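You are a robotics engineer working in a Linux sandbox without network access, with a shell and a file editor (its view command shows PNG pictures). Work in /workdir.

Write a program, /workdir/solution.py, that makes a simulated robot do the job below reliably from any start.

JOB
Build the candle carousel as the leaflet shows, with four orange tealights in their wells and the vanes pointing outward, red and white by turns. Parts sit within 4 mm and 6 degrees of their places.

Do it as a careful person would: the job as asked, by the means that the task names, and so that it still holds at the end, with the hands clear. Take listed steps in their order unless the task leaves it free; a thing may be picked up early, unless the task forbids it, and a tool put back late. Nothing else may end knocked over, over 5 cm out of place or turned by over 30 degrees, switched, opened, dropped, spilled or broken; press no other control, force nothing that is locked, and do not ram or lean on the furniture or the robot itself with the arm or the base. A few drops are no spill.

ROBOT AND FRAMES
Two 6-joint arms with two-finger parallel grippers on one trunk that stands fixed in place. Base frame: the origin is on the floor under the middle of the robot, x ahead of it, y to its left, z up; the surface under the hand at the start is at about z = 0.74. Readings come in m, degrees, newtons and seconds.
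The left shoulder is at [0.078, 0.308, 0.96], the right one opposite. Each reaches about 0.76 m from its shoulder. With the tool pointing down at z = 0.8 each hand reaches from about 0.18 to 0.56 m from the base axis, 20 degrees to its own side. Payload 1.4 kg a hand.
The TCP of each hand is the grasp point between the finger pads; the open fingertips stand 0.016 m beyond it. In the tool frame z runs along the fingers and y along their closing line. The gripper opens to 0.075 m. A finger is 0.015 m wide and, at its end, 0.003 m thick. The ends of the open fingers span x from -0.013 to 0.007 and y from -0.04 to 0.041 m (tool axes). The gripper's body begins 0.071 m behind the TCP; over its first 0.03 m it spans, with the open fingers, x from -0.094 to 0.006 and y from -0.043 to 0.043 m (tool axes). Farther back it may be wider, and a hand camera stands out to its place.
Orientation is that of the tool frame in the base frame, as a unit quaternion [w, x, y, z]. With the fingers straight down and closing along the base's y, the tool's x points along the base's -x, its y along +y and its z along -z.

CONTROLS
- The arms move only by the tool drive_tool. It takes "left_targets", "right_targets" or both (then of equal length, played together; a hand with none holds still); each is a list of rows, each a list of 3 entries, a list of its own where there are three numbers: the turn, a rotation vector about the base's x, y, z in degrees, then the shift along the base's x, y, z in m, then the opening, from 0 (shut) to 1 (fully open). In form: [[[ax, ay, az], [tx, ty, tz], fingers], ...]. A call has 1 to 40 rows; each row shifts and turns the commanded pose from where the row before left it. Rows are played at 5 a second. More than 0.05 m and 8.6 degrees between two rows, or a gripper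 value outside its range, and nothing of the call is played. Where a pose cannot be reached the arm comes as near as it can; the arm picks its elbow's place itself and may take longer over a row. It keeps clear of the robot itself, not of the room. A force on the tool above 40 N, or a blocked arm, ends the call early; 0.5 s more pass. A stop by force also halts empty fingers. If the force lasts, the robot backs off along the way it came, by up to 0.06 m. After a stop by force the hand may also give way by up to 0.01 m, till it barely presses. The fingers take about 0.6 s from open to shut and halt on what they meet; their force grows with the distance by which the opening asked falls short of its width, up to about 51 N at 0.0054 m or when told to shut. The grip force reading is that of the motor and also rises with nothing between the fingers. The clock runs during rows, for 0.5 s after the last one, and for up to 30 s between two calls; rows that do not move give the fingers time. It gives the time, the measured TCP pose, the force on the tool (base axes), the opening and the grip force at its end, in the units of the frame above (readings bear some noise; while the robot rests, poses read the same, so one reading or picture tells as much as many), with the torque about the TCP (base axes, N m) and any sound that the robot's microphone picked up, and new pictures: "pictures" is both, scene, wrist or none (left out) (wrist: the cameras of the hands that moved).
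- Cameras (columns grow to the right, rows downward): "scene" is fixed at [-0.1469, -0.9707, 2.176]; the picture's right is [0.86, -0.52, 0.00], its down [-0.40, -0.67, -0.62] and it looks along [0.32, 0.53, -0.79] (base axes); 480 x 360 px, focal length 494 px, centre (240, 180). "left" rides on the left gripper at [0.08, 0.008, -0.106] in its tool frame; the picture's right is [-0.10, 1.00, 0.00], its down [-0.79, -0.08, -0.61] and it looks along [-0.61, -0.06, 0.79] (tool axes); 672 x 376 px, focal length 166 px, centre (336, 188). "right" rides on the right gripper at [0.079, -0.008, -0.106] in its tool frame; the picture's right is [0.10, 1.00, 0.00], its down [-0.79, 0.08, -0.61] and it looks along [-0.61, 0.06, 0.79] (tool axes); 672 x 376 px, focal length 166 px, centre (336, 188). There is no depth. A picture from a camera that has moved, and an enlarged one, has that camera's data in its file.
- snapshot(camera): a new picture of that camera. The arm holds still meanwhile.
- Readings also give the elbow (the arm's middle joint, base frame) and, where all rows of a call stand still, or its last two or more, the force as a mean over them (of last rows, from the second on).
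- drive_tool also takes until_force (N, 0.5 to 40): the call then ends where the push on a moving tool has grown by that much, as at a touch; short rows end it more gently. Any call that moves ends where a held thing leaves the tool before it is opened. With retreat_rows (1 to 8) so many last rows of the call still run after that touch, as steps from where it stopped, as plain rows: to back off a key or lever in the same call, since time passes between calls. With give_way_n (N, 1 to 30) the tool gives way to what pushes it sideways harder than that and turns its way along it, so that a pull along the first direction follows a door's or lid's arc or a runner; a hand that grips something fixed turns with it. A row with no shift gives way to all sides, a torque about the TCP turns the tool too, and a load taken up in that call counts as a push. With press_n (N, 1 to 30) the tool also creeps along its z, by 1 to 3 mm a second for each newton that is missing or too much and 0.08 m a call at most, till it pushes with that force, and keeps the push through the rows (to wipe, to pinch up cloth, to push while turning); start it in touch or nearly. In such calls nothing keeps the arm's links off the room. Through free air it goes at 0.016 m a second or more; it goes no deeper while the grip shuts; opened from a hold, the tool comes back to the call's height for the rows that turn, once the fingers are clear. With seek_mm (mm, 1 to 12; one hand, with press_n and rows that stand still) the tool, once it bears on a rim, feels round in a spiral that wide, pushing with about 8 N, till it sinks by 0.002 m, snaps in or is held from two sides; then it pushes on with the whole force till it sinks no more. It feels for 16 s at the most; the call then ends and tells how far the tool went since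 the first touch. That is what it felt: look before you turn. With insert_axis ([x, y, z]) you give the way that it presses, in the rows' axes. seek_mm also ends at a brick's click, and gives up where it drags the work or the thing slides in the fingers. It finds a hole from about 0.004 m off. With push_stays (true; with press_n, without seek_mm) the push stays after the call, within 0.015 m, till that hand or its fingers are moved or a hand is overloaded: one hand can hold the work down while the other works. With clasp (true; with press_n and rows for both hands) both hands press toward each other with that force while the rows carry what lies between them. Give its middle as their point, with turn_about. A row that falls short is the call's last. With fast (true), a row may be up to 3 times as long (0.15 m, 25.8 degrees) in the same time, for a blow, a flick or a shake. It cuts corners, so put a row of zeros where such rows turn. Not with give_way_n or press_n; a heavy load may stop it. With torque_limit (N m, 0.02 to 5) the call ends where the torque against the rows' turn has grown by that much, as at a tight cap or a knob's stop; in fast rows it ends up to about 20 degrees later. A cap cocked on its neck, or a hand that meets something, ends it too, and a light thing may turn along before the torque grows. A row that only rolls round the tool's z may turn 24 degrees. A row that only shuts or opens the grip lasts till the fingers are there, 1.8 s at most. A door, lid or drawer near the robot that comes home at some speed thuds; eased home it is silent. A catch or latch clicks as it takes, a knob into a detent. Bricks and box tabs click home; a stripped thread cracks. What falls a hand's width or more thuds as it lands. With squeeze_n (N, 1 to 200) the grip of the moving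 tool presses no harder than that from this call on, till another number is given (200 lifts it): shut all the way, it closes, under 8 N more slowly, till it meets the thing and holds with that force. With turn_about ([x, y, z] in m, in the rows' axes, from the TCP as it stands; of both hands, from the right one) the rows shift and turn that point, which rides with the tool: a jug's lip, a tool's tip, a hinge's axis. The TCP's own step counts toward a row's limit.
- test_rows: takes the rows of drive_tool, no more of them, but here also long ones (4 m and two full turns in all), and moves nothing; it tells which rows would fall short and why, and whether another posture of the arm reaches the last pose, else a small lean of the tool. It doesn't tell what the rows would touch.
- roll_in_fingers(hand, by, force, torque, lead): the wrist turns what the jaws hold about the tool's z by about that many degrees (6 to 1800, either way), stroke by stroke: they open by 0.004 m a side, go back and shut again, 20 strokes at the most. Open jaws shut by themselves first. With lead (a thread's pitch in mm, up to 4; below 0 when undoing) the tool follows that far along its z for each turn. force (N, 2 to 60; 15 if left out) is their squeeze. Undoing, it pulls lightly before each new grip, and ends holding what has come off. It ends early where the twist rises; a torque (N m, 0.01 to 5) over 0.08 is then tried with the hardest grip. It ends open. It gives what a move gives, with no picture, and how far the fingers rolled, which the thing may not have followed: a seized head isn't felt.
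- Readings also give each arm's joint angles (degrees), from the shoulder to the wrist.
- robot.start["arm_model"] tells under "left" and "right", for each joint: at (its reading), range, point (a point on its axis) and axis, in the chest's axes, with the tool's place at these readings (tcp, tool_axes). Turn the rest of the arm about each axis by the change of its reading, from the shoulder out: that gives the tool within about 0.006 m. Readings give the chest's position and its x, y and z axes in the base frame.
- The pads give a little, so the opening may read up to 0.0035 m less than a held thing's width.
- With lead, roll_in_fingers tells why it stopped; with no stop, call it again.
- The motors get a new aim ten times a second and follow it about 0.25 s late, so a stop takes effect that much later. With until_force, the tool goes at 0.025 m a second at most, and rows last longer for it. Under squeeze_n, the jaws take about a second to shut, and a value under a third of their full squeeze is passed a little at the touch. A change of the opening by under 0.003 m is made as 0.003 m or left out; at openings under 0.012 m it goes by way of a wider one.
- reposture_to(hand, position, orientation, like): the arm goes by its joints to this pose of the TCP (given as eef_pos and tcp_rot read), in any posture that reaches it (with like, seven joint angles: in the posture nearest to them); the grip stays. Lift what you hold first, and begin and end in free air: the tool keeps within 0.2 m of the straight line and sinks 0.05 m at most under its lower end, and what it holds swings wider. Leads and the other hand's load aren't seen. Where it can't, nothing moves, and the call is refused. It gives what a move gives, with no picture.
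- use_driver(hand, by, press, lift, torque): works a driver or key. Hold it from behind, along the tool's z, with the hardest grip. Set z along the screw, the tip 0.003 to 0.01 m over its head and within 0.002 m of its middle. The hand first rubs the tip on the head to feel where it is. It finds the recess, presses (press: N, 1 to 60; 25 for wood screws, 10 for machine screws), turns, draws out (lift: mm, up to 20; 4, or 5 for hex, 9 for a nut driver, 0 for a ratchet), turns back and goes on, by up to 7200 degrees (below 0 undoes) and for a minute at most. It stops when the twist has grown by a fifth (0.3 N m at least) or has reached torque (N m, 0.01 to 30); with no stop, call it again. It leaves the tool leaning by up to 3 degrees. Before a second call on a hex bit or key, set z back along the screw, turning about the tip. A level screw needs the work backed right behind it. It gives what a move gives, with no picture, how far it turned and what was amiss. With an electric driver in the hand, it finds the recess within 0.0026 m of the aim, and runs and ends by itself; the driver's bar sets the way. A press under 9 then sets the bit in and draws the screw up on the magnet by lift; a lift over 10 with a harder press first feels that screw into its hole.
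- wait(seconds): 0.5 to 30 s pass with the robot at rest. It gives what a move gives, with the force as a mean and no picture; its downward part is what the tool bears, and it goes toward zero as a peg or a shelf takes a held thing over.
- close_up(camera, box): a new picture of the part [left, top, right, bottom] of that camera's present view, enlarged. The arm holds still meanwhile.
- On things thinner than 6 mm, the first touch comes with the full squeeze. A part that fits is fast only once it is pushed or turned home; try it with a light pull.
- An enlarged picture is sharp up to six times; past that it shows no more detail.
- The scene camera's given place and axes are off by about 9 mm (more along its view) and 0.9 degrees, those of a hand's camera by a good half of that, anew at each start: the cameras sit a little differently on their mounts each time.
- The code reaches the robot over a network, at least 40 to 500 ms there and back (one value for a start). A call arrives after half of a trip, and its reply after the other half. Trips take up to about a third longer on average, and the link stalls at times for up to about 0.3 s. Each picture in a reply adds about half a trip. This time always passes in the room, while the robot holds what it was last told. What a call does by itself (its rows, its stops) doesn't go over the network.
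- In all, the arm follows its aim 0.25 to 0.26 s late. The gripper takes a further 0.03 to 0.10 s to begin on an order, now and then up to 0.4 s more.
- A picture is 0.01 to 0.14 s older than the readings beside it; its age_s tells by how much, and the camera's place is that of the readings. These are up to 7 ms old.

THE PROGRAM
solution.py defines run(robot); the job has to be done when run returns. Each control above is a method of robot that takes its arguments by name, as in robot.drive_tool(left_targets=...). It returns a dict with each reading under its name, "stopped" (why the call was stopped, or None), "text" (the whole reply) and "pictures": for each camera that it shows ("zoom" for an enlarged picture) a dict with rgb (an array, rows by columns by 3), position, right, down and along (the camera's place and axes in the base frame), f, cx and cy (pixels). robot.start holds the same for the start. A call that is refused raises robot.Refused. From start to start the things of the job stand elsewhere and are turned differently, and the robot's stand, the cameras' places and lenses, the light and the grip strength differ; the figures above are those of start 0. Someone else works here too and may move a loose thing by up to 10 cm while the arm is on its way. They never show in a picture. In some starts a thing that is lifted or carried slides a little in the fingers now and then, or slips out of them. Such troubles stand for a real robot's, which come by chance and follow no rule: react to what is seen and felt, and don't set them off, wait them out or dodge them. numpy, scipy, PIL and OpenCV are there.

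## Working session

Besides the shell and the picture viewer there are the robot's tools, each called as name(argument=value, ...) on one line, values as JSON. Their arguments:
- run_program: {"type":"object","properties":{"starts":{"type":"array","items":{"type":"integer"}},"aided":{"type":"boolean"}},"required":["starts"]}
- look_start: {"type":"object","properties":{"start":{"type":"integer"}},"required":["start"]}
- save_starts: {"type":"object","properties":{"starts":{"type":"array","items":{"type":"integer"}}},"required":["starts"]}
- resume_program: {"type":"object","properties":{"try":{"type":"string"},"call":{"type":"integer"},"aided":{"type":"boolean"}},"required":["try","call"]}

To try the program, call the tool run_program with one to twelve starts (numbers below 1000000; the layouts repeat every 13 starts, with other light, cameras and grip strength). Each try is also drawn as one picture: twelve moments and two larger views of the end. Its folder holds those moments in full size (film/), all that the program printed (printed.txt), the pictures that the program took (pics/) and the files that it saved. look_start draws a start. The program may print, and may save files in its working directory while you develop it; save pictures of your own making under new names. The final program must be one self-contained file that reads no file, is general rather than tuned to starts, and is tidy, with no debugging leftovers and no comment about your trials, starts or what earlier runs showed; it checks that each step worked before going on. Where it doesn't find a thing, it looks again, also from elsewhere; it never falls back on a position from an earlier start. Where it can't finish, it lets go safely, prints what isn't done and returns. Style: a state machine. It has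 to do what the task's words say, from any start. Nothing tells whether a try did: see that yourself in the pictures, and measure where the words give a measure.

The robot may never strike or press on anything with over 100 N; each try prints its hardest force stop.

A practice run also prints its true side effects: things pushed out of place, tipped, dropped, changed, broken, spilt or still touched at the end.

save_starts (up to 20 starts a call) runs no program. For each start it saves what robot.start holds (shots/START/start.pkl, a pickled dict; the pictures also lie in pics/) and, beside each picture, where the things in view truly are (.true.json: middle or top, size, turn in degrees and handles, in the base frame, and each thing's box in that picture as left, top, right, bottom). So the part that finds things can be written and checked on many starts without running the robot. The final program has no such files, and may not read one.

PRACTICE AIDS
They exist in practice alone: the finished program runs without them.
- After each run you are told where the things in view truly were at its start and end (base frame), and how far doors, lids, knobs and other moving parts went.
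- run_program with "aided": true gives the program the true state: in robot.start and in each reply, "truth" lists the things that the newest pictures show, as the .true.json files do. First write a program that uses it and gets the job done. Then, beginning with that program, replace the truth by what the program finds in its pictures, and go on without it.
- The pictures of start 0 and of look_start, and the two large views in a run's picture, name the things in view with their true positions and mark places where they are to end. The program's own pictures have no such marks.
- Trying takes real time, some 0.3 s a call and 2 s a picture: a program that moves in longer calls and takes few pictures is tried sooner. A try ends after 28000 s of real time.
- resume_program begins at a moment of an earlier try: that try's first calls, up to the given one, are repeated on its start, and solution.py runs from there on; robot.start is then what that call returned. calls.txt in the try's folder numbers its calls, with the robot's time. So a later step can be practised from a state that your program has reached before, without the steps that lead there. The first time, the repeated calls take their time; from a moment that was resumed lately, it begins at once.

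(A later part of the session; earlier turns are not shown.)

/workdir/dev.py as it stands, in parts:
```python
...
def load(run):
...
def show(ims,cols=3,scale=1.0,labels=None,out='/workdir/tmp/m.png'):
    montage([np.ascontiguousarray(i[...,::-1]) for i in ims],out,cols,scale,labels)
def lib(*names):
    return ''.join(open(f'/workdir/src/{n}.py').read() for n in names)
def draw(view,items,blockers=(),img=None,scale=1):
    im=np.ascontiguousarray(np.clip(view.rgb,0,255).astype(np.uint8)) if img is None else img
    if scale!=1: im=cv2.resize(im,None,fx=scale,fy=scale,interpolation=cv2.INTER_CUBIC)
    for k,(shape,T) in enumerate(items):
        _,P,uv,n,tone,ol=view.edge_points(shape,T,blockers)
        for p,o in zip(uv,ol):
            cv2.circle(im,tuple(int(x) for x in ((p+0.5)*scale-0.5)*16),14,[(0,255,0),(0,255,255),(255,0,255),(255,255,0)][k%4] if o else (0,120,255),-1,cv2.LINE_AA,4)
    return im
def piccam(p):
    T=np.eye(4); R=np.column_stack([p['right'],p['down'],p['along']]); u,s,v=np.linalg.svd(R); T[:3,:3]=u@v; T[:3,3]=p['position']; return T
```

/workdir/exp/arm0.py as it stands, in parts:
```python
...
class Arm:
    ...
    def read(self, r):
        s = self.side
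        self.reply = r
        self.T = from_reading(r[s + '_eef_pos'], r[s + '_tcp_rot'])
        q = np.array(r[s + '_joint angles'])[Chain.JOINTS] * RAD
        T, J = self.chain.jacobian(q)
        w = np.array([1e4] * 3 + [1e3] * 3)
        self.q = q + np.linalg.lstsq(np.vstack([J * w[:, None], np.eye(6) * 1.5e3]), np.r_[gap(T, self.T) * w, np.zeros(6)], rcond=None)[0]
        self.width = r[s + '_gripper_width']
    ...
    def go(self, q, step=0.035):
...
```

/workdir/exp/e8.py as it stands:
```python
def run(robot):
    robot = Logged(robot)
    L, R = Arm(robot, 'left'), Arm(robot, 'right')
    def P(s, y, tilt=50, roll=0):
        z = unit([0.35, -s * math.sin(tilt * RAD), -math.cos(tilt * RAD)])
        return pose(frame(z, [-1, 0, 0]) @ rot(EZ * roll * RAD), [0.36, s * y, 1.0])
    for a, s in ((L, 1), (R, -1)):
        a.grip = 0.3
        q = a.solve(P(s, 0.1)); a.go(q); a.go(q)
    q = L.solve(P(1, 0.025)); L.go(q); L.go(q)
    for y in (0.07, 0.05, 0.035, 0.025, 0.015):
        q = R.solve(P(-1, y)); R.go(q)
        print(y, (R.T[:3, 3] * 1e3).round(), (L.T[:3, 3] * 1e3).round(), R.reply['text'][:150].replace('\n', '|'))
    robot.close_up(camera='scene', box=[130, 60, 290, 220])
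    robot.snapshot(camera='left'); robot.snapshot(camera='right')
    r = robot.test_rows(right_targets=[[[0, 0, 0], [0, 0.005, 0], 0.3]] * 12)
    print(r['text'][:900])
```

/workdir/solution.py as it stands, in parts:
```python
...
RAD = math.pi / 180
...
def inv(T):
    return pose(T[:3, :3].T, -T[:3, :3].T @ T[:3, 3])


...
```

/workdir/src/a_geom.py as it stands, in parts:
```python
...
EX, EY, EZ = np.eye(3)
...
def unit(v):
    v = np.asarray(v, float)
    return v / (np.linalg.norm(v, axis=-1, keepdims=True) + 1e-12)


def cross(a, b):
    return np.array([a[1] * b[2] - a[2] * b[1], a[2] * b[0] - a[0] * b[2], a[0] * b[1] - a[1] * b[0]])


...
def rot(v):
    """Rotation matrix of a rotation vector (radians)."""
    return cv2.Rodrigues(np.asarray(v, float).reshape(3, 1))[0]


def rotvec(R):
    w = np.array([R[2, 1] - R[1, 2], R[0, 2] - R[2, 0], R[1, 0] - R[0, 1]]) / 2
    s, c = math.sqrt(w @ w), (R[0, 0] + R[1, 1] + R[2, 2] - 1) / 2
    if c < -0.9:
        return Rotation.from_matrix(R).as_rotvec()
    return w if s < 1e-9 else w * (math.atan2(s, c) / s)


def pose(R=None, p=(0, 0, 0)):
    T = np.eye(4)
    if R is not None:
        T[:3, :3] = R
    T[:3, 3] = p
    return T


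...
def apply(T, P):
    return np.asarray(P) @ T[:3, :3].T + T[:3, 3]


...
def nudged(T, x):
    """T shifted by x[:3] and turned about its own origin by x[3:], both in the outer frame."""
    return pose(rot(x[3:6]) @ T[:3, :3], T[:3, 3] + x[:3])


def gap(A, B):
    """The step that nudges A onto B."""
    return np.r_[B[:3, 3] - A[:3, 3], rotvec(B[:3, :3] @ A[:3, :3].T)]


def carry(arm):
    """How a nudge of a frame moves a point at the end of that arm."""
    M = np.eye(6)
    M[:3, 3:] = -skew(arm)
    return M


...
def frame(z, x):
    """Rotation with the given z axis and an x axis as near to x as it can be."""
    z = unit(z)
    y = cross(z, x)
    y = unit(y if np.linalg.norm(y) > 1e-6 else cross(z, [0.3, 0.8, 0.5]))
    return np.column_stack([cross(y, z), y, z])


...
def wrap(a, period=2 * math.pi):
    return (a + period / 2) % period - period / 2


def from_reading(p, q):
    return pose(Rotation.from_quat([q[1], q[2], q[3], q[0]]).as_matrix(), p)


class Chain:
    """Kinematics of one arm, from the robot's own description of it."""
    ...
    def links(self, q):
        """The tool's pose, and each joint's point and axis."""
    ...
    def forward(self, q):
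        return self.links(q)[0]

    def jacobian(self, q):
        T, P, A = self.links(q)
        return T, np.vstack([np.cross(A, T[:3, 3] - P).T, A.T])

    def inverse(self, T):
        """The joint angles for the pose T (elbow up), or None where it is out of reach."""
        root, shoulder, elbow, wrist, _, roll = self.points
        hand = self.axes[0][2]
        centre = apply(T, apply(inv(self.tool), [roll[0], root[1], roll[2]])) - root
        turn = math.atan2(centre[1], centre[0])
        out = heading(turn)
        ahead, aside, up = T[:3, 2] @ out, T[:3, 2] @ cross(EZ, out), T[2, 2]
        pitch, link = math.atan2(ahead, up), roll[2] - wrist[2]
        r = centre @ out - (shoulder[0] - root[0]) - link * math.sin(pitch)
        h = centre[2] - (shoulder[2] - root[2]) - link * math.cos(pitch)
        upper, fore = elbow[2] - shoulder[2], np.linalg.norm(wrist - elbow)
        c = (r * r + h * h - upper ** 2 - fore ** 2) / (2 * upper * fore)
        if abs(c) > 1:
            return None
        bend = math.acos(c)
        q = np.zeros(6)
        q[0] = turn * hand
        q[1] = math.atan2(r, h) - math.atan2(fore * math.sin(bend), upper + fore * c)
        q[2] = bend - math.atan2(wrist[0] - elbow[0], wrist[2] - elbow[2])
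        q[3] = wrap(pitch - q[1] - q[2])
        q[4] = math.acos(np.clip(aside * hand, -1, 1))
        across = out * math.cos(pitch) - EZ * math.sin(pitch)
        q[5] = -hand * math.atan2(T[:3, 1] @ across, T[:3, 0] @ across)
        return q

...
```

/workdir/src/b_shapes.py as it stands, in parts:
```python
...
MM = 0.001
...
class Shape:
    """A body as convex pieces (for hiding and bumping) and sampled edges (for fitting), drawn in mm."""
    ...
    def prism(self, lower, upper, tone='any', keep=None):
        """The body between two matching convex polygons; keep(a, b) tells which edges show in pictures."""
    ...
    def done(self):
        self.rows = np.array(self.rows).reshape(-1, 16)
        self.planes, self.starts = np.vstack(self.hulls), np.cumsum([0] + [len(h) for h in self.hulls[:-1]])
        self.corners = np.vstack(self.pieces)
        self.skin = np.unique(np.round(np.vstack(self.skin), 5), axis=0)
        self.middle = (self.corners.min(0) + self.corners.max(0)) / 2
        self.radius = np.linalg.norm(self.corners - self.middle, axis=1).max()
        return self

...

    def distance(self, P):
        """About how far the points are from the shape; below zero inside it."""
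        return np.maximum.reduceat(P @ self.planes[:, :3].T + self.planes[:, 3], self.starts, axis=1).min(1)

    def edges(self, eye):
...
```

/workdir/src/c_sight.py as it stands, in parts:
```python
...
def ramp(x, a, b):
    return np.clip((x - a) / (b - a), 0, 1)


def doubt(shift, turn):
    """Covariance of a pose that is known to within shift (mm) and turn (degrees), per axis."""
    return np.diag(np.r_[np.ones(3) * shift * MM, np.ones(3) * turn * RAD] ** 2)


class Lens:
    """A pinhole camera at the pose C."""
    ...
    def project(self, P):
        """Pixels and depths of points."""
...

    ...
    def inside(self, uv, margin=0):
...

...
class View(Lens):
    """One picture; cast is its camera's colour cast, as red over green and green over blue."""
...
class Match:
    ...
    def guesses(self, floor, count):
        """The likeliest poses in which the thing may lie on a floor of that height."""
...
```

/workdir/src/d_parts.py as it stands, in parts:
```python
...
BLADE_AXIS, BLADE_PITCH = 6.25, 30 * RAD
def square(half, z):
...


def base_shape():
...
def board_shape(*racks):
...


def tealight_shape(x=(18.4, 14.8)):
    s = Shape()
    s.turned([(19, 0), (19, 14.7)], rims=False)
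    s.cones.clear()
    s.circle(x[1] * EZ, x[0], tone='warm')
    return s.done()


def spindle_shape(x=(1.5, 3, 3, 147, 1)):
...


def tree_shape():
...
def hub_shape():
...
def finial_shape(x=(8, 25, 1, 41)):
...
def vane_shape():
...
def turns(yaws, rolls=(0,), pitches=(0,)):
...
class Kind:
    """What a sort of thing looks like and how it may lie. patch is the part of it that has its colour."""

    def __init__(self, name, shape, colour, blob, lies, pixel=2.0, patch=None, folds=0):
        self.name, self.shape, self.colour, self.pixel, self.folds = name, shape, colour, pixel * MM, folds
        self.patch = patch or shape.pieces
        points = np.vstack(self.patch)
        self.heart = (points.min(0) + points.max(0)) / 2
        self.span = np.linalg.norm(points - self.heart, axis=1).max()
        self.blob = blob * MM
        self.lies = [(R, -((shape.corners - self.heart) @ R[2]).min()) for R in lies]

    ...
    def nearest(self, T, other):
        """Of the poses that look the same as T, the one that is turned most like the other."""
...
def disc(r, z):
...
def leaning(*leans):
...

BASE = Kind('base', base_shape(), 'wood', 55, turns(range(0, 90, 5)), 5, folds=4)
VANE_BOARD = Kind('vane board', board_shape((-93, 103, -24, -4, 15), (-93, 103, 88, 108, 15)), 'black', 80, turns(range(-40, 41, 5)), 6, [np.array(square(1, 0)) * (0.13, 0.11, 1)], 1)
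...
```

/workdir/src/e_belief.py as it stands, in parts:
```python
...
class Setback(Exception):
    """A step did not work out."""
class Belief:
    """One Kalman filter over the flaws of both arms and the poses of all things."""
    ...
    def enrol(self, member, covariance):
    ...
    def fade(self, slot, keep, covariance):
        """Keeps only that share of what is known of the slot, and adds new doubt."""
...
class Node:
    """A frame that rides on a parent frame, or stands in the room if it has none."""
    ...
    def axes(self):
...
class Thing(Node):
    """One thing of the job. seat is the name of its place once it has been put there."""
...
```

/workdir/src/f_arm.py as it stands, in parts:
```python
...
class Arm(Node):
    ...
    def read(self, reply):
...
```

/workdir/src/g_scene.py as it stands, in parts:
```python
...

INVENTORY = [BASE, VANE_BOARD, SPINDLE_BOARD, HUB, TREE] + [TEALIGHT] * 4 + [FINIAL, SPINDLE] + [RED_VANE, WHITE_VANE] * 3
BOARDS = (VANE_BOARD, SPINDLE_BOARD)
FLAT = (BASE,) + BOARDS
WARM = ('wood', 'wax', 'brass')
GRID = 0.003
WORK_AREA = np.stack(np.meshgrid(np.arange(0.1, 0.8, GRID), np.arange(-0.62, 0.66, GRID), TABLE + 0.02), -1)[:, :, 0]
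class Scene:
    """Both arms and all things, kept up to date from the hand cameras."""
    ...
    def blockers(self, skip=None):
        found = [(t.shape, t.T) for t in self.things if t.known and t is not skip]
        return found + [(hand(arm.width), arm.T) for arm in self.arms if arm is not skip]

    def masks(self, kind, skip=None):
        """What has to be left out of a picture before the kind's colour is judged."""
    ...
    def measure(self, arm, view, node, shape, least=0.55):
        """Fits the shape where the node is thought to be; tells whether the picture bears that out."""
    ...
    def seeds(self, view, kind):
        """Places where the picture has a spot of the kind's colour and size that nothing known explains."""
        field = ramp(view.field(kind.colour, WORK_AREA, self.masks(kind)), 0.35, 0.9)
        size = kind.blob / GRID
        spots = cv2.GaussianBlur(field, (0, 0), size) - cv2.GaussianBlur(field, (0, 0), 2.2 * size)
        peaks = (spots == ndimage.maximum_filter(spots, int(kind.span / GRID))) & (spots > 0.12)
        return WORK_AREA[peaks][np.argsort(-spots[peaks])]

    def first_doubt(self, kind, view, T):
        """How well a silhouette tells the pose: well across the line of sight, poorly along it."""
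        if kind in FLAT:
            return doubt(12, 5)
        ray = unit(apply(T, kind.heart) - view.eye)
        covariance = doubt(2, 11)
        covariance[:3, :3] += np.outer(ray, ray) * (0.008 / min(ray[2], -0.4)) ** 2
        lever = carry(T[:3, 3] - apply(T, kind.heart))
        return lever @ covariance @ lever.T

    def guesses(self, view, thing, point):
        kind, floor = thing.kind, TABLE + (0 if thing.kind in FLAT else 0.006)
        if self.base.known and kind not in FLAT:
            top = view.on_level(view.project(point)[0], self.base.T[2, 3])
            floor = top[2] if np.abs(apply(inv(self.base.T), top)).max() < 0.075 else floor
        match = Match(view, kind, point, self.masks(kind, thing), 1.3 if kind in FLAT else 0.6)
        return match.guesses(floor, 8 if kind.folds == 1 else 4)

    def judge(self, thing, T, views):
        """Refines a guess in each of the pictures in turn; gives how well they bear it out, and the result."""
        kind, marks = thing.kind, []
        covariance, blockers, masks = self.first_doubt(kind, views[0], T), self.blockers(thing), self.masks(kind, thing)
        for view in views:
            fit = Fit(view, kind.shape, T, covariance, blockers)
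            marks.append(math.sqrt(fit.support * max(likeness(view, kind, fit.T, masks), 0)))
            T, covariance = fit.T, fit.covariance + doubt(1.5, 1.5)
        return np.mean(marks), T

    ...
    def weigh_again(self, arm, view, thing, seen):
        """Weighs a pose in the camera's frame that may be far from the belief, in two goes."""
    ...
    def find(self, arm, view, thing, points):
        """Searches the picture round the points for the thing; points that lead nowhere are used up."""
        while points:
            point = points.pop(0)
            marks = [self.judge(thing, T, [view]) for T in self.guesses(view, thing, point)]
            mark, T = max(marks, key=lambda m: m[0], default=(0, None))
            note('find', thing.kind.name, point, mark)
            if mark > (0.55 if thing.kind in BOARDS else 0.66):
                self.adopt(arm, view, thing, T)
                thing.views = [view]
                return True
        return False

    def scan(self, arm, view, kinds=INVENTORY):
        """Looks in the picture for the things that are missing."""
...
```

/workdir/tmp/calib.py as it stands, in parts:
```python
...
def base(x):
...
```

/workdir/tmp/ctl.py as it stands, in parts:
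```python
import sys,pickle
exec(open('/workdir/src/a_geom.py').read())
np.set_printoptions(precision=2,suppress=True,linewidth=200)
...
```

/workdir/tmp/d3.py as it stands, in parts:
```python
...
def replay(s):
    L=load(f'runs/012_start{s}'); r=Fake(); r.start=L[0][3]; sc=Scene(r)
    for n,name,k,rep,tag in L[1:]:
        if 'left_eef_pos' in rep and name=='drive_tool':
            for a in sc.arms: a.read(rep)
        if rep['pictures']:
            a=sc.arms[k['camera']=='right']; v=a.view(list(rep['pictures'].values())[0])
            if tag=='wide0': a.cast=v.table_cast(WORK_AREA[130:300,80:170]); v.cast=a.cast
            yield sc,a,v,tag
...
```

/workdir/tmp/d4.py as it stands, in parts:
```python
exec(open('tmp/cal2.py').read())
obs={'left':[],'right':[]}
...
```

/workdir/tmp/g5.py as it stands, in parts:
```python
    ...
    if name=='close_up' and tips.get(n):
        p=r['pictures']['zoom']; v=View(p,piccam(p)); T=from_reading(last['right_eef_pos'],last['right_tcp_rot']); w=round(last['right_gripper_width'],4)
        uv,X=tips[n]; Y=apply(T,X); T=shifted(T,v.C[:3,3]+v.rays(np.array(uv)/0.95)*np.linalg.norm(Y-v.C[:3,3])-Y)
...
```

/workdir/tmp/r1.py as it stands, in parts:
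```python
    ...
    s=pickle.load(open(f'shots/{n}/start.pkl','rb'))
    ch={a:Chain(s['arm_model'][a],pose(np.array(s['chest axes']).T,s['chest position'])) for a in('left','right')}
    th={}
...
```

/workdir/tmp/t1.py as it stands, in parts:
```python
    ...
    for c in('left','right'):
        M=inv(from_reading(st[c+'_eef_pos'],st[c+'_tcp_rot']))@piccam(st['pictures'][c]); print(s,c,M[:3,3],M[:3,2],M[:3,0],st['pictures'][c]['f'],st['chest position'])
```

```bash
cd /workdir && cat > tmp/d8.py <<'E'
__name__='x'
exec(open('tmp/cal2.py').read())
def note(*a): pass
def leaf(x):
    w,h,t,z0=x; s=Shape(6.01); u=np.array([math.sin(t*RAD),0,math.cos(t*RAD)])
    q=[np.array([0,-w,z0]),np.array([0,w,z0]),np.array([0,w,z0])+h*u,np.array([0,-w,z0])+h*u]
    s.prism(q,[p+[1,0,0] for p in q],keep=lambda a,b: any(a is c or (a==c).all() for c in q) and any((b==c).all() for c in q)); return s.done()
x=[210,297,33,0]
K=Kind('leaflet',leaf(x),'white',90,turns(range(-20,21,5)),8,folds=1); FLAT=FLAT+(K,)
obs=[]
for s in (0,1,2,3,4,5,7,8,9,10,11,12):
    vs=[]
    for sc,a,v,tag in replay(s):
        if sc.base.known and not sc.measure(a,v,sc.base,sc.base.shape) and tag=='mid0':
            m,T=max((sc.judge(sc.base,T,[v]) for T in sc.guesses(v,sc.base,sc.base.middle)),key=lambda m:m[0])
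            sc.weigh_again(a,v,sc.base,inv(v.C)@BASE.nearest(T,sc.base.T))
        if tag=='mid0': sc.scan(a,v,[BASE])
        if tag=='wide1':
            th=Thing(Belief(),K); p=sc.base.middle+[0.3,0.04,0.12]
            ms=[sc.judge(th,T,[v]) for T in sc.guesses(v,th,p)]
            if ms:
                m,T=max(ms,key=lambda m:m[0]); print(s,a.side,round(m,2),(T[:3,3]-sc.base.T[:3,3]).round(3),(rotvec(T[:3,:3])/RAD).round(1))
                obs.append([v,T,sc.blockers()])
show([draw(o[0],[(K.shape,o[1])],o[2])[60:,100:570] for o in obs[:8]],4,1)
E
./py tmp/d8.py
```

```text
0 left 0.17 [ 0.112  0.288 -0.023] [ -0.6  -0.8 -20.2]
0 right 0.12 [ 0.865 -0.113 -0.024] [-0.1 -0.4 10.3]
1 left 0.63 [ 0.191 -0.145 -0.02 ] [-1.1 -3.3 -1.6]
1 right 0.1 [ 0.11  -0.25  -0.022] [-1.2 -0.8 -1.7]
2 left 0.02 [ 4.094 -0.818 -0.026] [ -0.5   0.  -19.8]
2 right 0.3 [ 0.172  0.064 -0.032] [  1.4  -0.8 -21.4]
3 left 0.18 [ 1.354 -0.282 -0.033] [ 3.6  0.5 19.6]
3 right 0.03 [ 2.994  0.941 -0.027] [0.4 0.1 9.6]
4 left 0.15 [ 0.084  0.122 -0.023] [ -2.1  -3.3 -16.5]
4 right 0.42 [ 0.202  0.    -0.014] [-2.2 -0.4  4.5]
5 left 0.04 [ 1.991 -0.349 -0.027] [ 0.7  0.1 15.4]
5 right 0.38 [ 0.172  0.057 -0.032] [ -0.2  -5.1 -21. ]
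7 left 0.02 [ 2.161 -0.4   -0.025] [ -0.    0.4 -20.1]
7 right 0.0 [ 1.504  0.268 -0.026] [-0.5  0.1 -4.8]
8 left 0.14 [ 1.205  0.004 -0.023] [-1.2  0.8 -9.7]
8 right 0.07 [ 0.036 -0.136 -0.026] [-4.9  1.1 -2.3]
9 left 0.11 [ 1.51  -0.126 -0.019] [  1.1  -1.1 -10.5]
9 right 0.01 [ 3.164  0.988 -0.025] [  0.3  -0.  -14.6]
10 left 0.27 [ 0.123  0.05  -0.024] [-0.5 -2.  17.1]
10 right 0.3 [ 0.071 -0.121 -0.024] [ 0.6 -1.8 13.2]
11 left 0.02 [ 2.339 -0.367 -0.027] [  0.6   0.7 -20.6]
12 left 0.0 [ 230.983 -110.145    0.088] [-0. -0. 15.]
12 right 0.0 [ 1.627  0.276 -0.021] [0.4 0.2 0.3]
```

```bash
cd /workdir && df -h . | tail -1 && python3 - <<'E'
s=open('/workdir/src/a_geom.py').read()
a=s.index("    def inverse(self, T):")
s=s[:a]+'''    def inverse(self, T):
        """The joint angles (elbow up) for one pose or an array of them; not a number where out of reach."""
        root, shoulder, elbow, wrist, _, roll = self.points
        hand, x, y, z = self.axes[0][2], T[..., :3, 0], T[..., :3, 1], T[..., :3, 2]
        centre = (T @ inv(self.tool) @ [roll[0], root[1], roll[2], 1])[..., :3] - root
        turn = np.arctan2(centre[..., 1], centre[..., 0])
        c, s = np.cos(turn), np.sin(turn)

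        def ahead(v):
            return v[..., 0] * c + v[..., 1] * s

        pitch, link = np.arctan2(ahead(z), z[..., 2]), roll[2] - wrist[2]
        r = ahead(centre) - (shoulder[0] - root[0]) - link * np.sin(pitch)
        h = centre[..., 2] - (shoulder[2] - root[2]) - link * np.cos(pitch)
        upper, fore = elbow[2] - shoulder[2], np.linalg.norm(wrist - elbow)
        fold = (r * r + h * h - upper ** 2 - fore ** 2) / (2 * upper * fore)
        bend = np.arccos(np.where(np.abs(fold) < 1, fold, np.nan))
        lift = np.arctan2(r, h) - np.arctan2(fore * np.sin(bend), upper + fore * fold)
        bend = bend - math.atan2(wrist[0] - elbow[0], wrist[2] - elbow[2])
        aside = np.arccos(np.clip((z[..., 1] * c - z[..., 0] * s) * hand, -1, 1))
        spin = np.arctan2(*[ahead(v) * np.cos(pitch) - v[..., 2] * np.sin(pitch) for v in (y, x)])
        return np.stack([turn * hand, lift, bend, wrap(pitch - lift - bend), aside, -hand * spin], -1)
'''
open('/workdir/src/a_geom.py','w').write(s)

s=open('/workdir/src/b_shapes.py').read()
s=s.replace("        self.middle = (self.corners.min(0) + self.corners.max(0)) / 2\n","        self.low, self.high = self.corners.min(0), self.corners.max(0)\n        self.middle = (self.low + self.high) / 2\n")
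s=s.replace('''    def distance(self, P):
        """About how far the points are from the shape; below zero inside it."""
        return np.maximum.reduceat(P @ self.planes[:, :3].T + self.planes[:, 3], self.starts, axis=1).min(1)
''','''    def distance(self, P, enough, radii=0.0):
        """About how far the nearest of some balls is from the shape, if less than enough; below zero inside."""
        radii = np.broadcast_to(radii, len(P))
        near = np.maximum(self.low - P, P - self.high).max(1) < enough + radii
        if not near.any():
            return enough
        heights = np.maximum.reduceat(P[near] @ self.planes[:, :3].T + self.planes[:, 3], self.starts, axis=1)
        return min(enough, (heights.min(1) - radii[near]).min())
''')
s+='''

def clearance(a, A, b, B, enough):
    """About how far the shapes a at A and b at B are apart, if less than enough."""
    if np.linalg.norm(apply(A, a.middle) - apply(B, b.middle)) > a.radius + b.radius + enough:
        return enough
    M = inv(B) @ A
    return a.distance(apply(inv(M), b.skin), b.distance(apply(M, a.skin), enough))


def block(low, high, step=10):
    s = Shape(step)
    s.box(low, high, None)
    return s.done()
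'''
open('/workdir/src/b_shapes.py','w').write(s)

s=open('/workdir/src/d_parts.py').read()
s=s.replace('''def tealight_shape(''','''def leaflet_shape():
    s = Shape(5)
    lean = np.array([math.sin(31 * RAD), 0, math.cos(31 * RAD)])
    ends = [[(0, y, 0), (200, y, 0), 300 * lean + y * EY] for y in (-210, 210)]
    s.prism(*ends, keep=lambda a, b: a[0] == b[0] == 0)
    for y in (-210, 210):
        s.line(y * EY, 100 * lean + y * EY, cross(lean, EY), cross(lean, EY), y * EY, 'any')
    return s.done()


def tealight_shape(''')
s=s.replace("blob, lies, pixel=2.0, patch=None, folds=0):","blob, lies, pixel=2.0, patch=None, folds=0, mark=0.75):").replace("self.blob = blob * MM\n","self.blob, self.mark = blob * MM, mark\n")
a=s.index("BASE = Kind(")
s=s[:a]+'''BOARD_TOP = [np.array(square(1, 0)) * (0.13, 0.11, 1)]
LEAFLET_FOOT = [np.array([(x, y, 1.66 * x) for x in (0, 0.015) for y in (-0.21, 0.21)])]
VANE_LIES = turns(range(0, 360, 12), range(0, 360, 30), (-14, 0, 14))

BASE = Kind('base', base_shape(), 'wood', 55, turns(range(0, 90, 5)), 5, folds=4, mark=0.65)
VANE_BOARD = Kind('vane board', board_shape((-93, 103, -24, -4, 15), (-93, 103, 88, 108, 15)), 'black', 80,
                  turns(range(-40, 41, 5)), 6, BOARD_TOP, 1, 0.57)
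SPINDLE_BOARD = Kind('spindle board', board_shape((80.5, 109, -20.5, 101, 22)), 'black', 80,
                     turns(range(-40, 41, 5)), 6, BOARD_TOP, 1, 0.6)
LEAFLET = Kind('leaflet', leaflet_shape(), 'white', 40, turns(range(-21, 22, 3)), 5, LEAFLET_FOOT, 1, 0.45)
TEALIGHT = Kind('tealight', tealight_shape(), 'wax', 11, leaning(15, 30), 1.2, disc(18.4, 15))
SPINDLE = Kind('spindle', spindle_shape(), 'brass', 4, turns([0]) + turns(range(0, 180, 4), pitches=(78, 90, 102)),
               1.8, mark=0.64)
TREE = Kind('tree', tree_shape(), 'green', 14, leaning(18, 40, 65, 88, 106), mark=0.68)
HUB = Kind('hub', hub_shape(), 'wood', 18, leaning(15, 30, 90), folds=6)
FINIAL = Kind('finial', finial_shape(), 'brass', 6, leaning(75, 90, 105), 1.2)
RED_VANE = Kind('red vane', vane_shape(), 'red', 10, VANE_LIES, folds=1)
WHITE_VANE = Kind('white vane', RED_VANE.shape, 'white', 10, VANE_LIES, folds=1)

BOARDS = (VANE_BOARD, SPINDLE_BOARD)
FLAT = (BASE, LEAFLET) + BOARDS
VANES = (RED_VANE, WHITE_VANE)
'''
open('/workdir/src/d_parts.py','w').write(s)

s=open('/workdir/src/g_scene.py').read()
s=s.replace("BOARDS = (VANE_BOARD, SPINDLE_BOARD)\nFLAT = (BASE,) + BOARDS\n","").replace("INVENTORY = [BASE, VANE_BOARD, SPINDLE_BOARD, HUB, TREE] + [TEALIGHT] * 4 + [FINIAL, SPINDLE] + [RED_VANE, WHITE_VANE] * 3","INVENTORY = list(FLAT) + [HUB, TREE] + [TEALIGHT] * 4 + [FINIAL, SPINDLE] + list(VANES) * 3")
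s=s.replace("if mark > (0.55 if thing.kind in BOARDS else 0.66):","if mark > thing.kind.mark:")
s=s.replace("            return doubt(12, 5)\n","            return doubt(12, 5) if kind is BASE else doubt([10, 10, 2], [0.5, 0.5, 4])\n")
s=s.replace("hand(arm.width)","jaws(arm.width)")
s=s.replace("return found + [(jaws(arm.width), arm.T) for arm in self.arms if arm is not skip]","return found + [(s, arm.T) for arm in self.arms if arm is not skip for s in (jaws(arm.width), PALM)]")
s=s.replace("masks = [(jaws(arm.width).pieces, arm.T) for arm in self.arms]","masks = [(jaws(arm.width).pieces + PALM.pieces[:2], arm.T) for arm in self.arms]")
s=s.replace('''        field = ramp(view.field(kind.colour, WORK_AREA, self.masks(kind)), 0.35, 0.9)
''','''        if kind is LEAFLET:
            return [self.base.middle + (x, y, -0.003) for x, y in ((0.22, 0.03), (0.3, -0.05))]
        field = ramp(view.field(kind.colour, WORK_AREA, self.masks(kind)), 0.35, 0.9)
''')
s=s.replace("1.3 if kind in FLAT else 0.6","1.3 if kind in BOARDS else 0.6")
open('/workdir/src/g_scene.py','w').write(s)
E
cat > src/f_arm.py <<'E'


# ---------------------------------------------------------------- arms

OPEN = 0.075
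FINGERTIP = 0.016
ALL_JOINTS, WRIST, SHOULDER = [0, 1, 2, 3, 4, 5], [3, 4, 5], [1]


@functools.lru_cache(maxsize=None)
def jaws_shape(opening):
    """Both fingers in the tool frame; the opening is in mm."""
    s = Shape()
    stations = [(16, -5, 0, 2.65), (1.7, -17.6, 0, 5.2), (-10.9, -29.1, 0.75, 7.4), (-26, -42.6, 1.6, 13.7),
                (-36, -53, 2.2, 17.9), (-50, -90, 3.1, 23.7)]
    for side in (1, -1):
        rings = [[(x, side * (opening / 2 + y), z) for x, y in ((6, inner), (back, inner), (back, outer), (6, outer))]
                 for z, back, inner, outer in stations]
        for a, b in zip(rings, rings[1:]):
            s.prism(a, b, 'dark', lambda p, q: p[2] == q[2] == 16 or (p[2] != q[2] and (q[2] > -40 or p[0] > 0)))
        s.box((-94, side * opening / 2, -70), (6, side * (opening / 2 + 28), -50), None)
    return s.done()


def jaws(width):
    return jaws_shape(round(width / MM))


def palm_shape():
    """The rail, the camera's rod and the camera."""
    s = Shape(3)
    s.box((-94, -45, -101), (6, 45, -70), None)
    s.box((-20, -13, -114), (45, 13, -98), None)
    s.box((45, -23, -124), (99, 23, -89), None)
    return s.done()


PALM = palm_shape()


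class Arm(Node):
    """One arm. As a frame it is the tool, where it truly is; q are the true joint angles."""

    # The filter's flaws per joint: offset, sag under the load, play, and what is left over.
    FLAWS = np.array([[1.0, 1.0, 1.2, 2.5, 2.5, 2.5], [0, 0.08, 0.1, 0.5, 0.7, 0],
                      [0.04, 0.05, 0.05, 0.04, 0.04, 0.05], [0.07, 0.1, 0.15, 0.2, 0.15, 0.2]]) * RAD
    USUAL = np.array([[0] * 6, [0, 0.05, 0, 0.3, 0.4, 0], [-0.14, -0.05, -0.03, -0.04, -0.06, 0], [0] * 6]) * RAD
    # How far the aim has to lead a joint before it moves up or down, against its friction.
    FRICTION = np.array([[0.4, 1.4, 1.0, 1.1, 1.05, 0.75], [-0.4, -1.8, -1.6, -1.1, -1.05, -0.75]]) * RAD
    RADII = np.array([0.045] * 4 + [0.04] * 5 + [0.042, 0.04, 0.04, 0.034, 0.034])

    def __init__(self, robot, side, belief):
        self.robot, self.side, self.sign, self.belief = robot, side, 1 if side == 'left' else -1, belief
        start = robot.start
        self.chain = Chain(start['arm_model'][side], pose(np.array(start['chest axes']).T, start['chest position']))
        self.shoulder = self.chain.points[0]
        lever = carry(-self.shoulder)
        self.parent = Node(belief, np.eye(4), None, lever @ doubt([1.5, 1.5, 5], [0.4, 0.7, 0.05]) @ lever.T)
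        self.flaws = self.USUAL.copy()
        self.slot = belief.enrol(self, np.diag(self.FLAWS.ravel() ** 2))
        self.mount = pose(frame([-0.609, -0.06 * self.sign, 0.791], [-0.097 * self.sign, 0.9953, 0]),
                          [0.0798, 0.008 * self.sign, -0.1061])
        self.camera = Node(belief, self.mount, self, doubt([5, 3.5, 5], 0.6))
        self.motors, self.play = None, np.zeros(6)
        self.read(start)
        self.aim, self.opening, self.friction = self.motors.copy(), 1.0, self.FRICTION.copy()
        self.cast, self.held = np.zeros(2), None

    def absorb(self, step):
        self.flaws += step.reshape(4, 6)
        self.place()

    def place(self):
        self.q = self.motors + (self.flaws * self.weights).sum(0)
        self.local, self.J = self.chain.jacobian(self.q)

    def own_jacobian(self):
        return np.hstack([self.J * w for w in self.weights])

    def loads(self, q):
        """The torque of the arm's own weight at each joint."""
        T, P, A = self.chain.links(q)
        places = np.array([P[0], *((P[1:4] + P[2:5]) / 2), P[5], apply(T, (-0.044, 0, -0.09))])
        beyond = np.triu(np.ones((6, 6))) * [0, 1.24, 0.85, 0.46, 0.35, 0.6]
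        levers = beyond @ places - beyond.sum(1)[:, None] * P
        return 9.81 * (levers[:, 0] * A[:, 1] - levers[:, 1] * A[:, 0])

    def follow(self, T, q):
        """Takes in where the motors are, from the tool's pose as read and rough joint angles."""
        guess, J = self.chain.jacobian(q)
        trust = np.repeat([1e4, 1e3], 3)
        q = q + np.linalg.lstsq(np.vstack([J * trust[:, None], np.eye(6) * 1.5e3]),
                                np.r_[gap(guess, T) * trust, np.zeros(6)], rcond=None)[0]
        if self.motors is not None:
            moved = q - self.motors
            self.play = np.clip(self.play + moved / (0.15 * RAD) * (np.abs(moved) > 0.05 * RAD), -1, 1)
            keep = np.exp(-(np.abs(moved) + 0.3 * np.abs(moved).max()) / (25 * RAD))
            self.flaws[3] *= keep
            self.belief.fade(slice(self.slot.stop - 6, self.slot.stop), keep, np.diag((1 - keep ** 2) * self.FLAWS[3] ** 2))
        self.motors, self.weights = q, np.array([np.ones(6), self.loads(q), self.play, np.ones(6)])
        self.place()

    def read(self, reply):
        self.width = reply[self.side + '_gripper_width']
        self.follow(from_reading(reply[self.side + '_eef_pos'], reply[self.side + '_tcp_rot']),
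                    np.array(reply[self.side + '_joint angles'])[Chain.JOINTS] * RAD)

    def pose_at(self, q):
        return self.parent.T @ self.chain.forward(q)

    def balls(self, q):
        """The tool's pose, and the middles of balls that cover the links."""
        T, P, A = self.chain.links(q)
        motor = unit(P[4] - P[5] - (P[4] - P[5]) @ A[5] * A[5])
        middles = [*np.linspace(P[1], P[2], 5)[1:], *np.linspace(P[2], P[3], 6)[1:], P[4] + 0.025 * motor, P[4],
                   (P[3] + P[5]) / 2, P[5] - 0.01 * T[:3, 2], P[5] + 0.02 * T[:3, 2]]
        return self.parent.T @ T, apply(self.parent.T, middles)

    def solve(self, T):
        """Joint angles for one pose or many, and how far they are from their ends and from awkward postures."""
        q = self.chain.inverse(inv(self.parent.T) @ T)
        low = np.maximum(self.chain.low, np.array([-110, -70, 24, -90, 14, -120]) * RAD) + self.flaws[0]
        high = np.minimum(self.chain.high, np.array([110, 120, 160, 90, 166, 120]) * RAD) + self.flaws[0]
        return q, np.nan_to_num(np.minimum(q - low, high - q).min(-1), nan=-1.0)

    def lens(self, T=None):
        whole = self.robot.start['pictures'][self.side]
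        C = self.camera.T if T is None else T @ self.camera.local
        return Lens(C, whole['f'], whole['rgb'].shape[1::-1], (whole['cx'], whole['cy']))

    def view(self, picture):
        C = pose(frame(picture['along'], picture['right']), picture['position'])
        self.follow(C @ inv(self.mount), self.motors)
        return View(picture, self.camera.T, self.cast)

    def look(self, points, border=0.008):
        """A picture that shows the points as large as is of use."""
        lens = self.lens()
        uv, depth = lens.project(np.atleast_2d(points))
        scale = lens.f / np.maximum(depth, 0.03)
        low = np.clip(uv - border * scale[:, None], 0, lens.size).min(0)
        high = np.clip(uv + border * scale[:, None], 0, lens.size).max(0)
        half = lens.size / 2 * min(1, max(*((high - low) / lens.size), 1 / 6, 0.2 * MM * scale.mean()))
        centre = np.clip((low + high) / 2, half, lens.size - half)
        box = [int(round(x)) for x in (*(centre - half), *(centre + half))]
        return self.view(self.robot.close_up(camera=self.side, box=box)['pictures']['zoom'])

    def drive(self, aims, **options):
        """Plays the motors' aims, in rows that are short enough."""
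        rows, T = [], self.chain.forward(self.aim)
        for aim in aims:
            step = gap(T, self.chain.forward(aim))
            count = int(max(np.linalg.norm(step[:3]) / 0.044, np.linalg.norm(step[3:]) / (7.6 * RAD))) + 1
            for q in np.linspace(self.aim, aim, count + 1)[1:]:
                last, T = T, self.chain.forward(q)
                step = gap(last, T)
                rows.append([(step[3:] / RAD).tolist(), step[:3].tolist(), self.opening])
            self.aim = aim
        for first in range(0, len(rows), 40):
            reply = self.robot.drive_tool(**{self.side + '_targets': rows[first:first + 40]}, **options)
            self.read(reply)
            if reply['stopped']:
                self.aim = self.motors.copy()
                raise Setback(f'the {self.side} arm was stopped: {reply["stopped"]}')

    def move(self, path, pace=0.04, free=True):
        """Runs through the joint angles of path, each joint led by its friction; pace is in m a row."""
        goals = [self.motors] + [q - self.q + self.motors - self.flaws[1] * (self.loads(q) - self.weights[1]) for q in path]
        steps = [gap(self.chain.forward(a), self.chain.forward(b)) for a, b in zip(goals, goals[1:])]
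        marks = np.cumsum([0] + [max(np.linalg.norm(s[:3]), 0.33 * np.linalg.norm(s[3:]), 1e-6) for s in steps])
        times = np.linspace(0, 1, int(1.35 * marks[-1] / pace) + 3)
        times = marks[-1] * (0.3 * times + 0.7 * times ** 2 * (3 - 2 * times))
        ways = np.diff(goals, axis=0)
        ways = np.sign(ways) * (np.abs(ways) > 0.04 * RAD)
        middle, half = self.friction.mean(0), (self.friction[0] - self.friction[1]) / 2
        aims = [np.array([np.interp(t, marks, column) for column in np.transpose(goals)]) + middle
                + half * ways[min(np.searchsorted(marks, t, 'right'), len(ways)) - 1] for t in times]
        self.drive(aims + [aims[-1]] * 3 + [goals[-1] + middle] * free)
        if free:
            miss = np.clip(goals[-1] - self.motors, -0.6 * RAD, 0.6 * RAD)
            for k, way in enumerate((1, -1)):
                learned = self.friction[k] + 0.7 * miss * (ways[-1] == way)
                self.friction[k] = way * np.clip(way * learned, 0.25 * way * self.FRICTION[k], 1.9 * way * self.FRICTION[k])

    def relax(self):
        """Aims each joint where it is, so that the arm presses on nothing."""
        self.drive([self.motors + self.friction.mean(0)] * 2)

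    def fingers(self, width, squeeze=10):
        self.opening = min(1.0, width / OPEN)
        self.drive([self.aim] * (3 if width else 7), squeeze_n=squeeze)

    def line(self, T, least=1 * RAD):
        """Joint angles along the straight way to the pose T."""
        step = gap(self.T, T)
        count = int(np.linalg.norm(step[:3]) / 0.015) + 1
        q, room = self.solve(np.array([nudged(self.T, step * (k + 1) / count) for k in range(count)]))
        if room[-1] < least or room.min() < -2 * RAD:
            raise Setback(f'the {self.side} arm cannot reach')
        return list(q)

    def glide(self, T, pace=0.012, free=True):
        self.move(self.line(T), pace, free)

    def jacobian_at(self, point):
        return carry(point - self.T[:3, 3]) @ np.kron(np.eye(2), self.parent.T[:3, :3]) @ self.J

    def nudge(self, point, step, weights, joints, pace=0.005, free=True):
        """Moves a point of the hand by a small step with only some joints; the others stay stuck, and so exact."""
        J = self.jacobian_at(point)[:, joints] * weights[:, None]
        q = self.q.copy()
        q[joints] += np.linalg.solve(J.T @ J + 1e-5 * np.eye(len(joints)), J.T @ (step * weights))
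        self.move([q], pace, free)
E
cat > src/d_grips.py <<'E'


# ---------------------------------------------------------------- ways to hold the parts

class Grip:
    """The tool's pose in the frame of a part that it holds, across a width; good tells if it will do for fitting."""

    def __init__(self, G, width, cost=0.0, good=True):
        self.G, self.width, self.cost, self.good = G, width, cost, good

    def turned(self, spin):
        grip = Grip(pose(rot(EZ * spin)) @ self.G, self.width, self.cost, self.good)
        grip.source = self.source
        return grip

    @property
    def wide(self):
        """The opening with which the fingers come and go."""
        return min(OPEN, self.width + 0.014)


def grips_at(shape, point, closing, way, width, bite, pitches, cost=0.0, good=True):
    """Grips on a point that lies bite (mm) deep between the pads, pitched about the closing line from way."""
    found = []
    for sense, pitch in itertools.product((1, -1), pitches):
        R = frame(way, sense * cross(closing, way)) @ rot(-EY * pitch * RAD)
        G = pose(R, np.array(point) * MM - R @ (-0.0005, 0, FINGERTIP - bite * MM))
        if min(clearance(jaws_shape(round(width + 1.5)), G, shape, np.eye(4), 0.01), clearance(PALM, G, shape, np.eye(4), 0.01) - 0.006) > 0:
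            found.append(Grip(G, width * MM, cost + (wrap(pitch - 25, 360) / 60) ** 2 * good, good and -10 <= pitch <= 65))
            found[-1].source = found[-1]
    return found


def round_grips(kind, *bands):
    """Grips across a round part; a band gives height, width, bite and cost."""
    pitches = sorted({*range(-20, 66, 10), *range(-165, 181, 15)} - {-15, 15, 45})
    grips = [g for h, width, bite, cost in bands for g in grips_at(kind.shape, (0, 0, h), EY, -EZ, width, bite, pitches, cost)]
    return [g for g in grips if g.G[1, 1] > 0]


def vane_grips():
    shape, blade = RED_VANE.shape, rot(BLADE_PITCH * EX)
    grips = []
    for x, z, bite, cost in ((11, 7, 4, 0), (16, 7, 4, 0.1), (3, 7, 4, 0.2), (13, 9, 3, 0.4)):
        grips += grips_at(shape, (x, 0, z), EY, -EZ, 8, bite, range(-165, 181, 15), cost)
    for way in (EY, -EY):
        grips += grips_at(shape, (15, 0, 6.25), EZ, way, 12.5, 3.5, range(-45, 46, 15), 0.5, False)
        grips += grips_at(shape, (0, 0, -6), EX, way, 8, 3, range(-60, 61, 20), 1.0, False)
        grips += grips_at(shape, blade @ (64, -8 * way[1], 0) + BLADE_AXIS * EZ, blade[:, 2], blade @ way, 2.2, 7,
                          range(-40, 41, 20), 0.4, False)
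    return grips + grips_at(shape, (72, 0, BLADE_AXIS), blade[:, 2], -EX, 2.2, 7, range(-40, 41, 20), 0.3, False)


@functools.lru_cache(maxsize=None)
def grips_of(kind):
    if kind in VANES:
        return vane_grips() if kind is RED_VANE else grips_of(RED_VANE)
    return round_grips(kind, *{
        TEALIGHT: [(11.5, 38, 3, 0), (13, 38, 2.5, 0.4)],
        SPINDLE: [(55, 6, 9, 0), (75, 6, 9, 0), (95, 6, 9, 0.2), (120, 6, 9, 0.6)],
        TREE: [(51, 30, 3, 0.1), (35, 40, 3, 0.1), (18, 50, 6, 0), (66.5, 20, 3, 0.6)],
        HUB: [(-12, 59.8, 7, 0), (-7, 59.8, 5, 0.2)],
        FINIAL: [(13, 16, 6, 0), (19, 16, 5, 0.3)]}[kind])
E
cat > tmp/e1.py <<'E'
from dev import *
import time
def note(*a,**k): pass
exec(lib('a_geom','b_shapes','c_sight','d_parts','e_belief','f_arm','d_grips','g_scene'))
for k in (TEALIGHT,SPINDLE,TREE,HUB,FINIAL,RED_VANE):
    t=time.time(); g=grips_of(k); print(k.name,len(g),sum(x.good for x in g),round(time.time()-t,2), len(k.shape.skin))
print(len(jaws(0.02).skin),len(PALM.skin))
st=pickle.load(open('shots/0/start.pkl','rb'))
class R: start=st
sc=Scene(R)
for a in sc.arms:
    q,room=a.solve(a.T); print(q-a.q,room/RAD); print(a.balls(a.q)[1][-6:]-a.T[:3,3])
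E
./py tmp/e1.py
```

```text
/dev/vda        252G  1.8G   80G   3% /
tealight 54 16 0.06 100
spindle 88 23 0.11 280
tree 75 32 0.19 500
hub 54 16 0.06 180
finial 54 16 0.08 120
red vane 168 34 0.2 159
736 212
[ 0.     -0.0001  0.0004 -0.0002 -0.0001 -0.0001] 15.215453322306882
[[ 0.0511  0.0001  0.2388]
 [ 0.108   0.0259  0.1631]
 [ 0.0853  0.0156  0.1638]
 [ 0.0496 -0.0002  0.1841]
 [ 0.0484 -0.0006  0.1395]
 [ 0.0475 -0.0004  0.1095]]
[-0.0001  0.0003 -0.0009  0.0008  0.     -0.0001] 4.751717622817368
[[0.0433 0.0005 0.2404]
 [0.1069 0.0128 0.1665]
 [0.0823 0.008  0.1665]
 [0.0435 0.0005 0.1857]
 [0.0436 0.0005 0.1411]
 [0.0437 0.0004 0.1111]]
```

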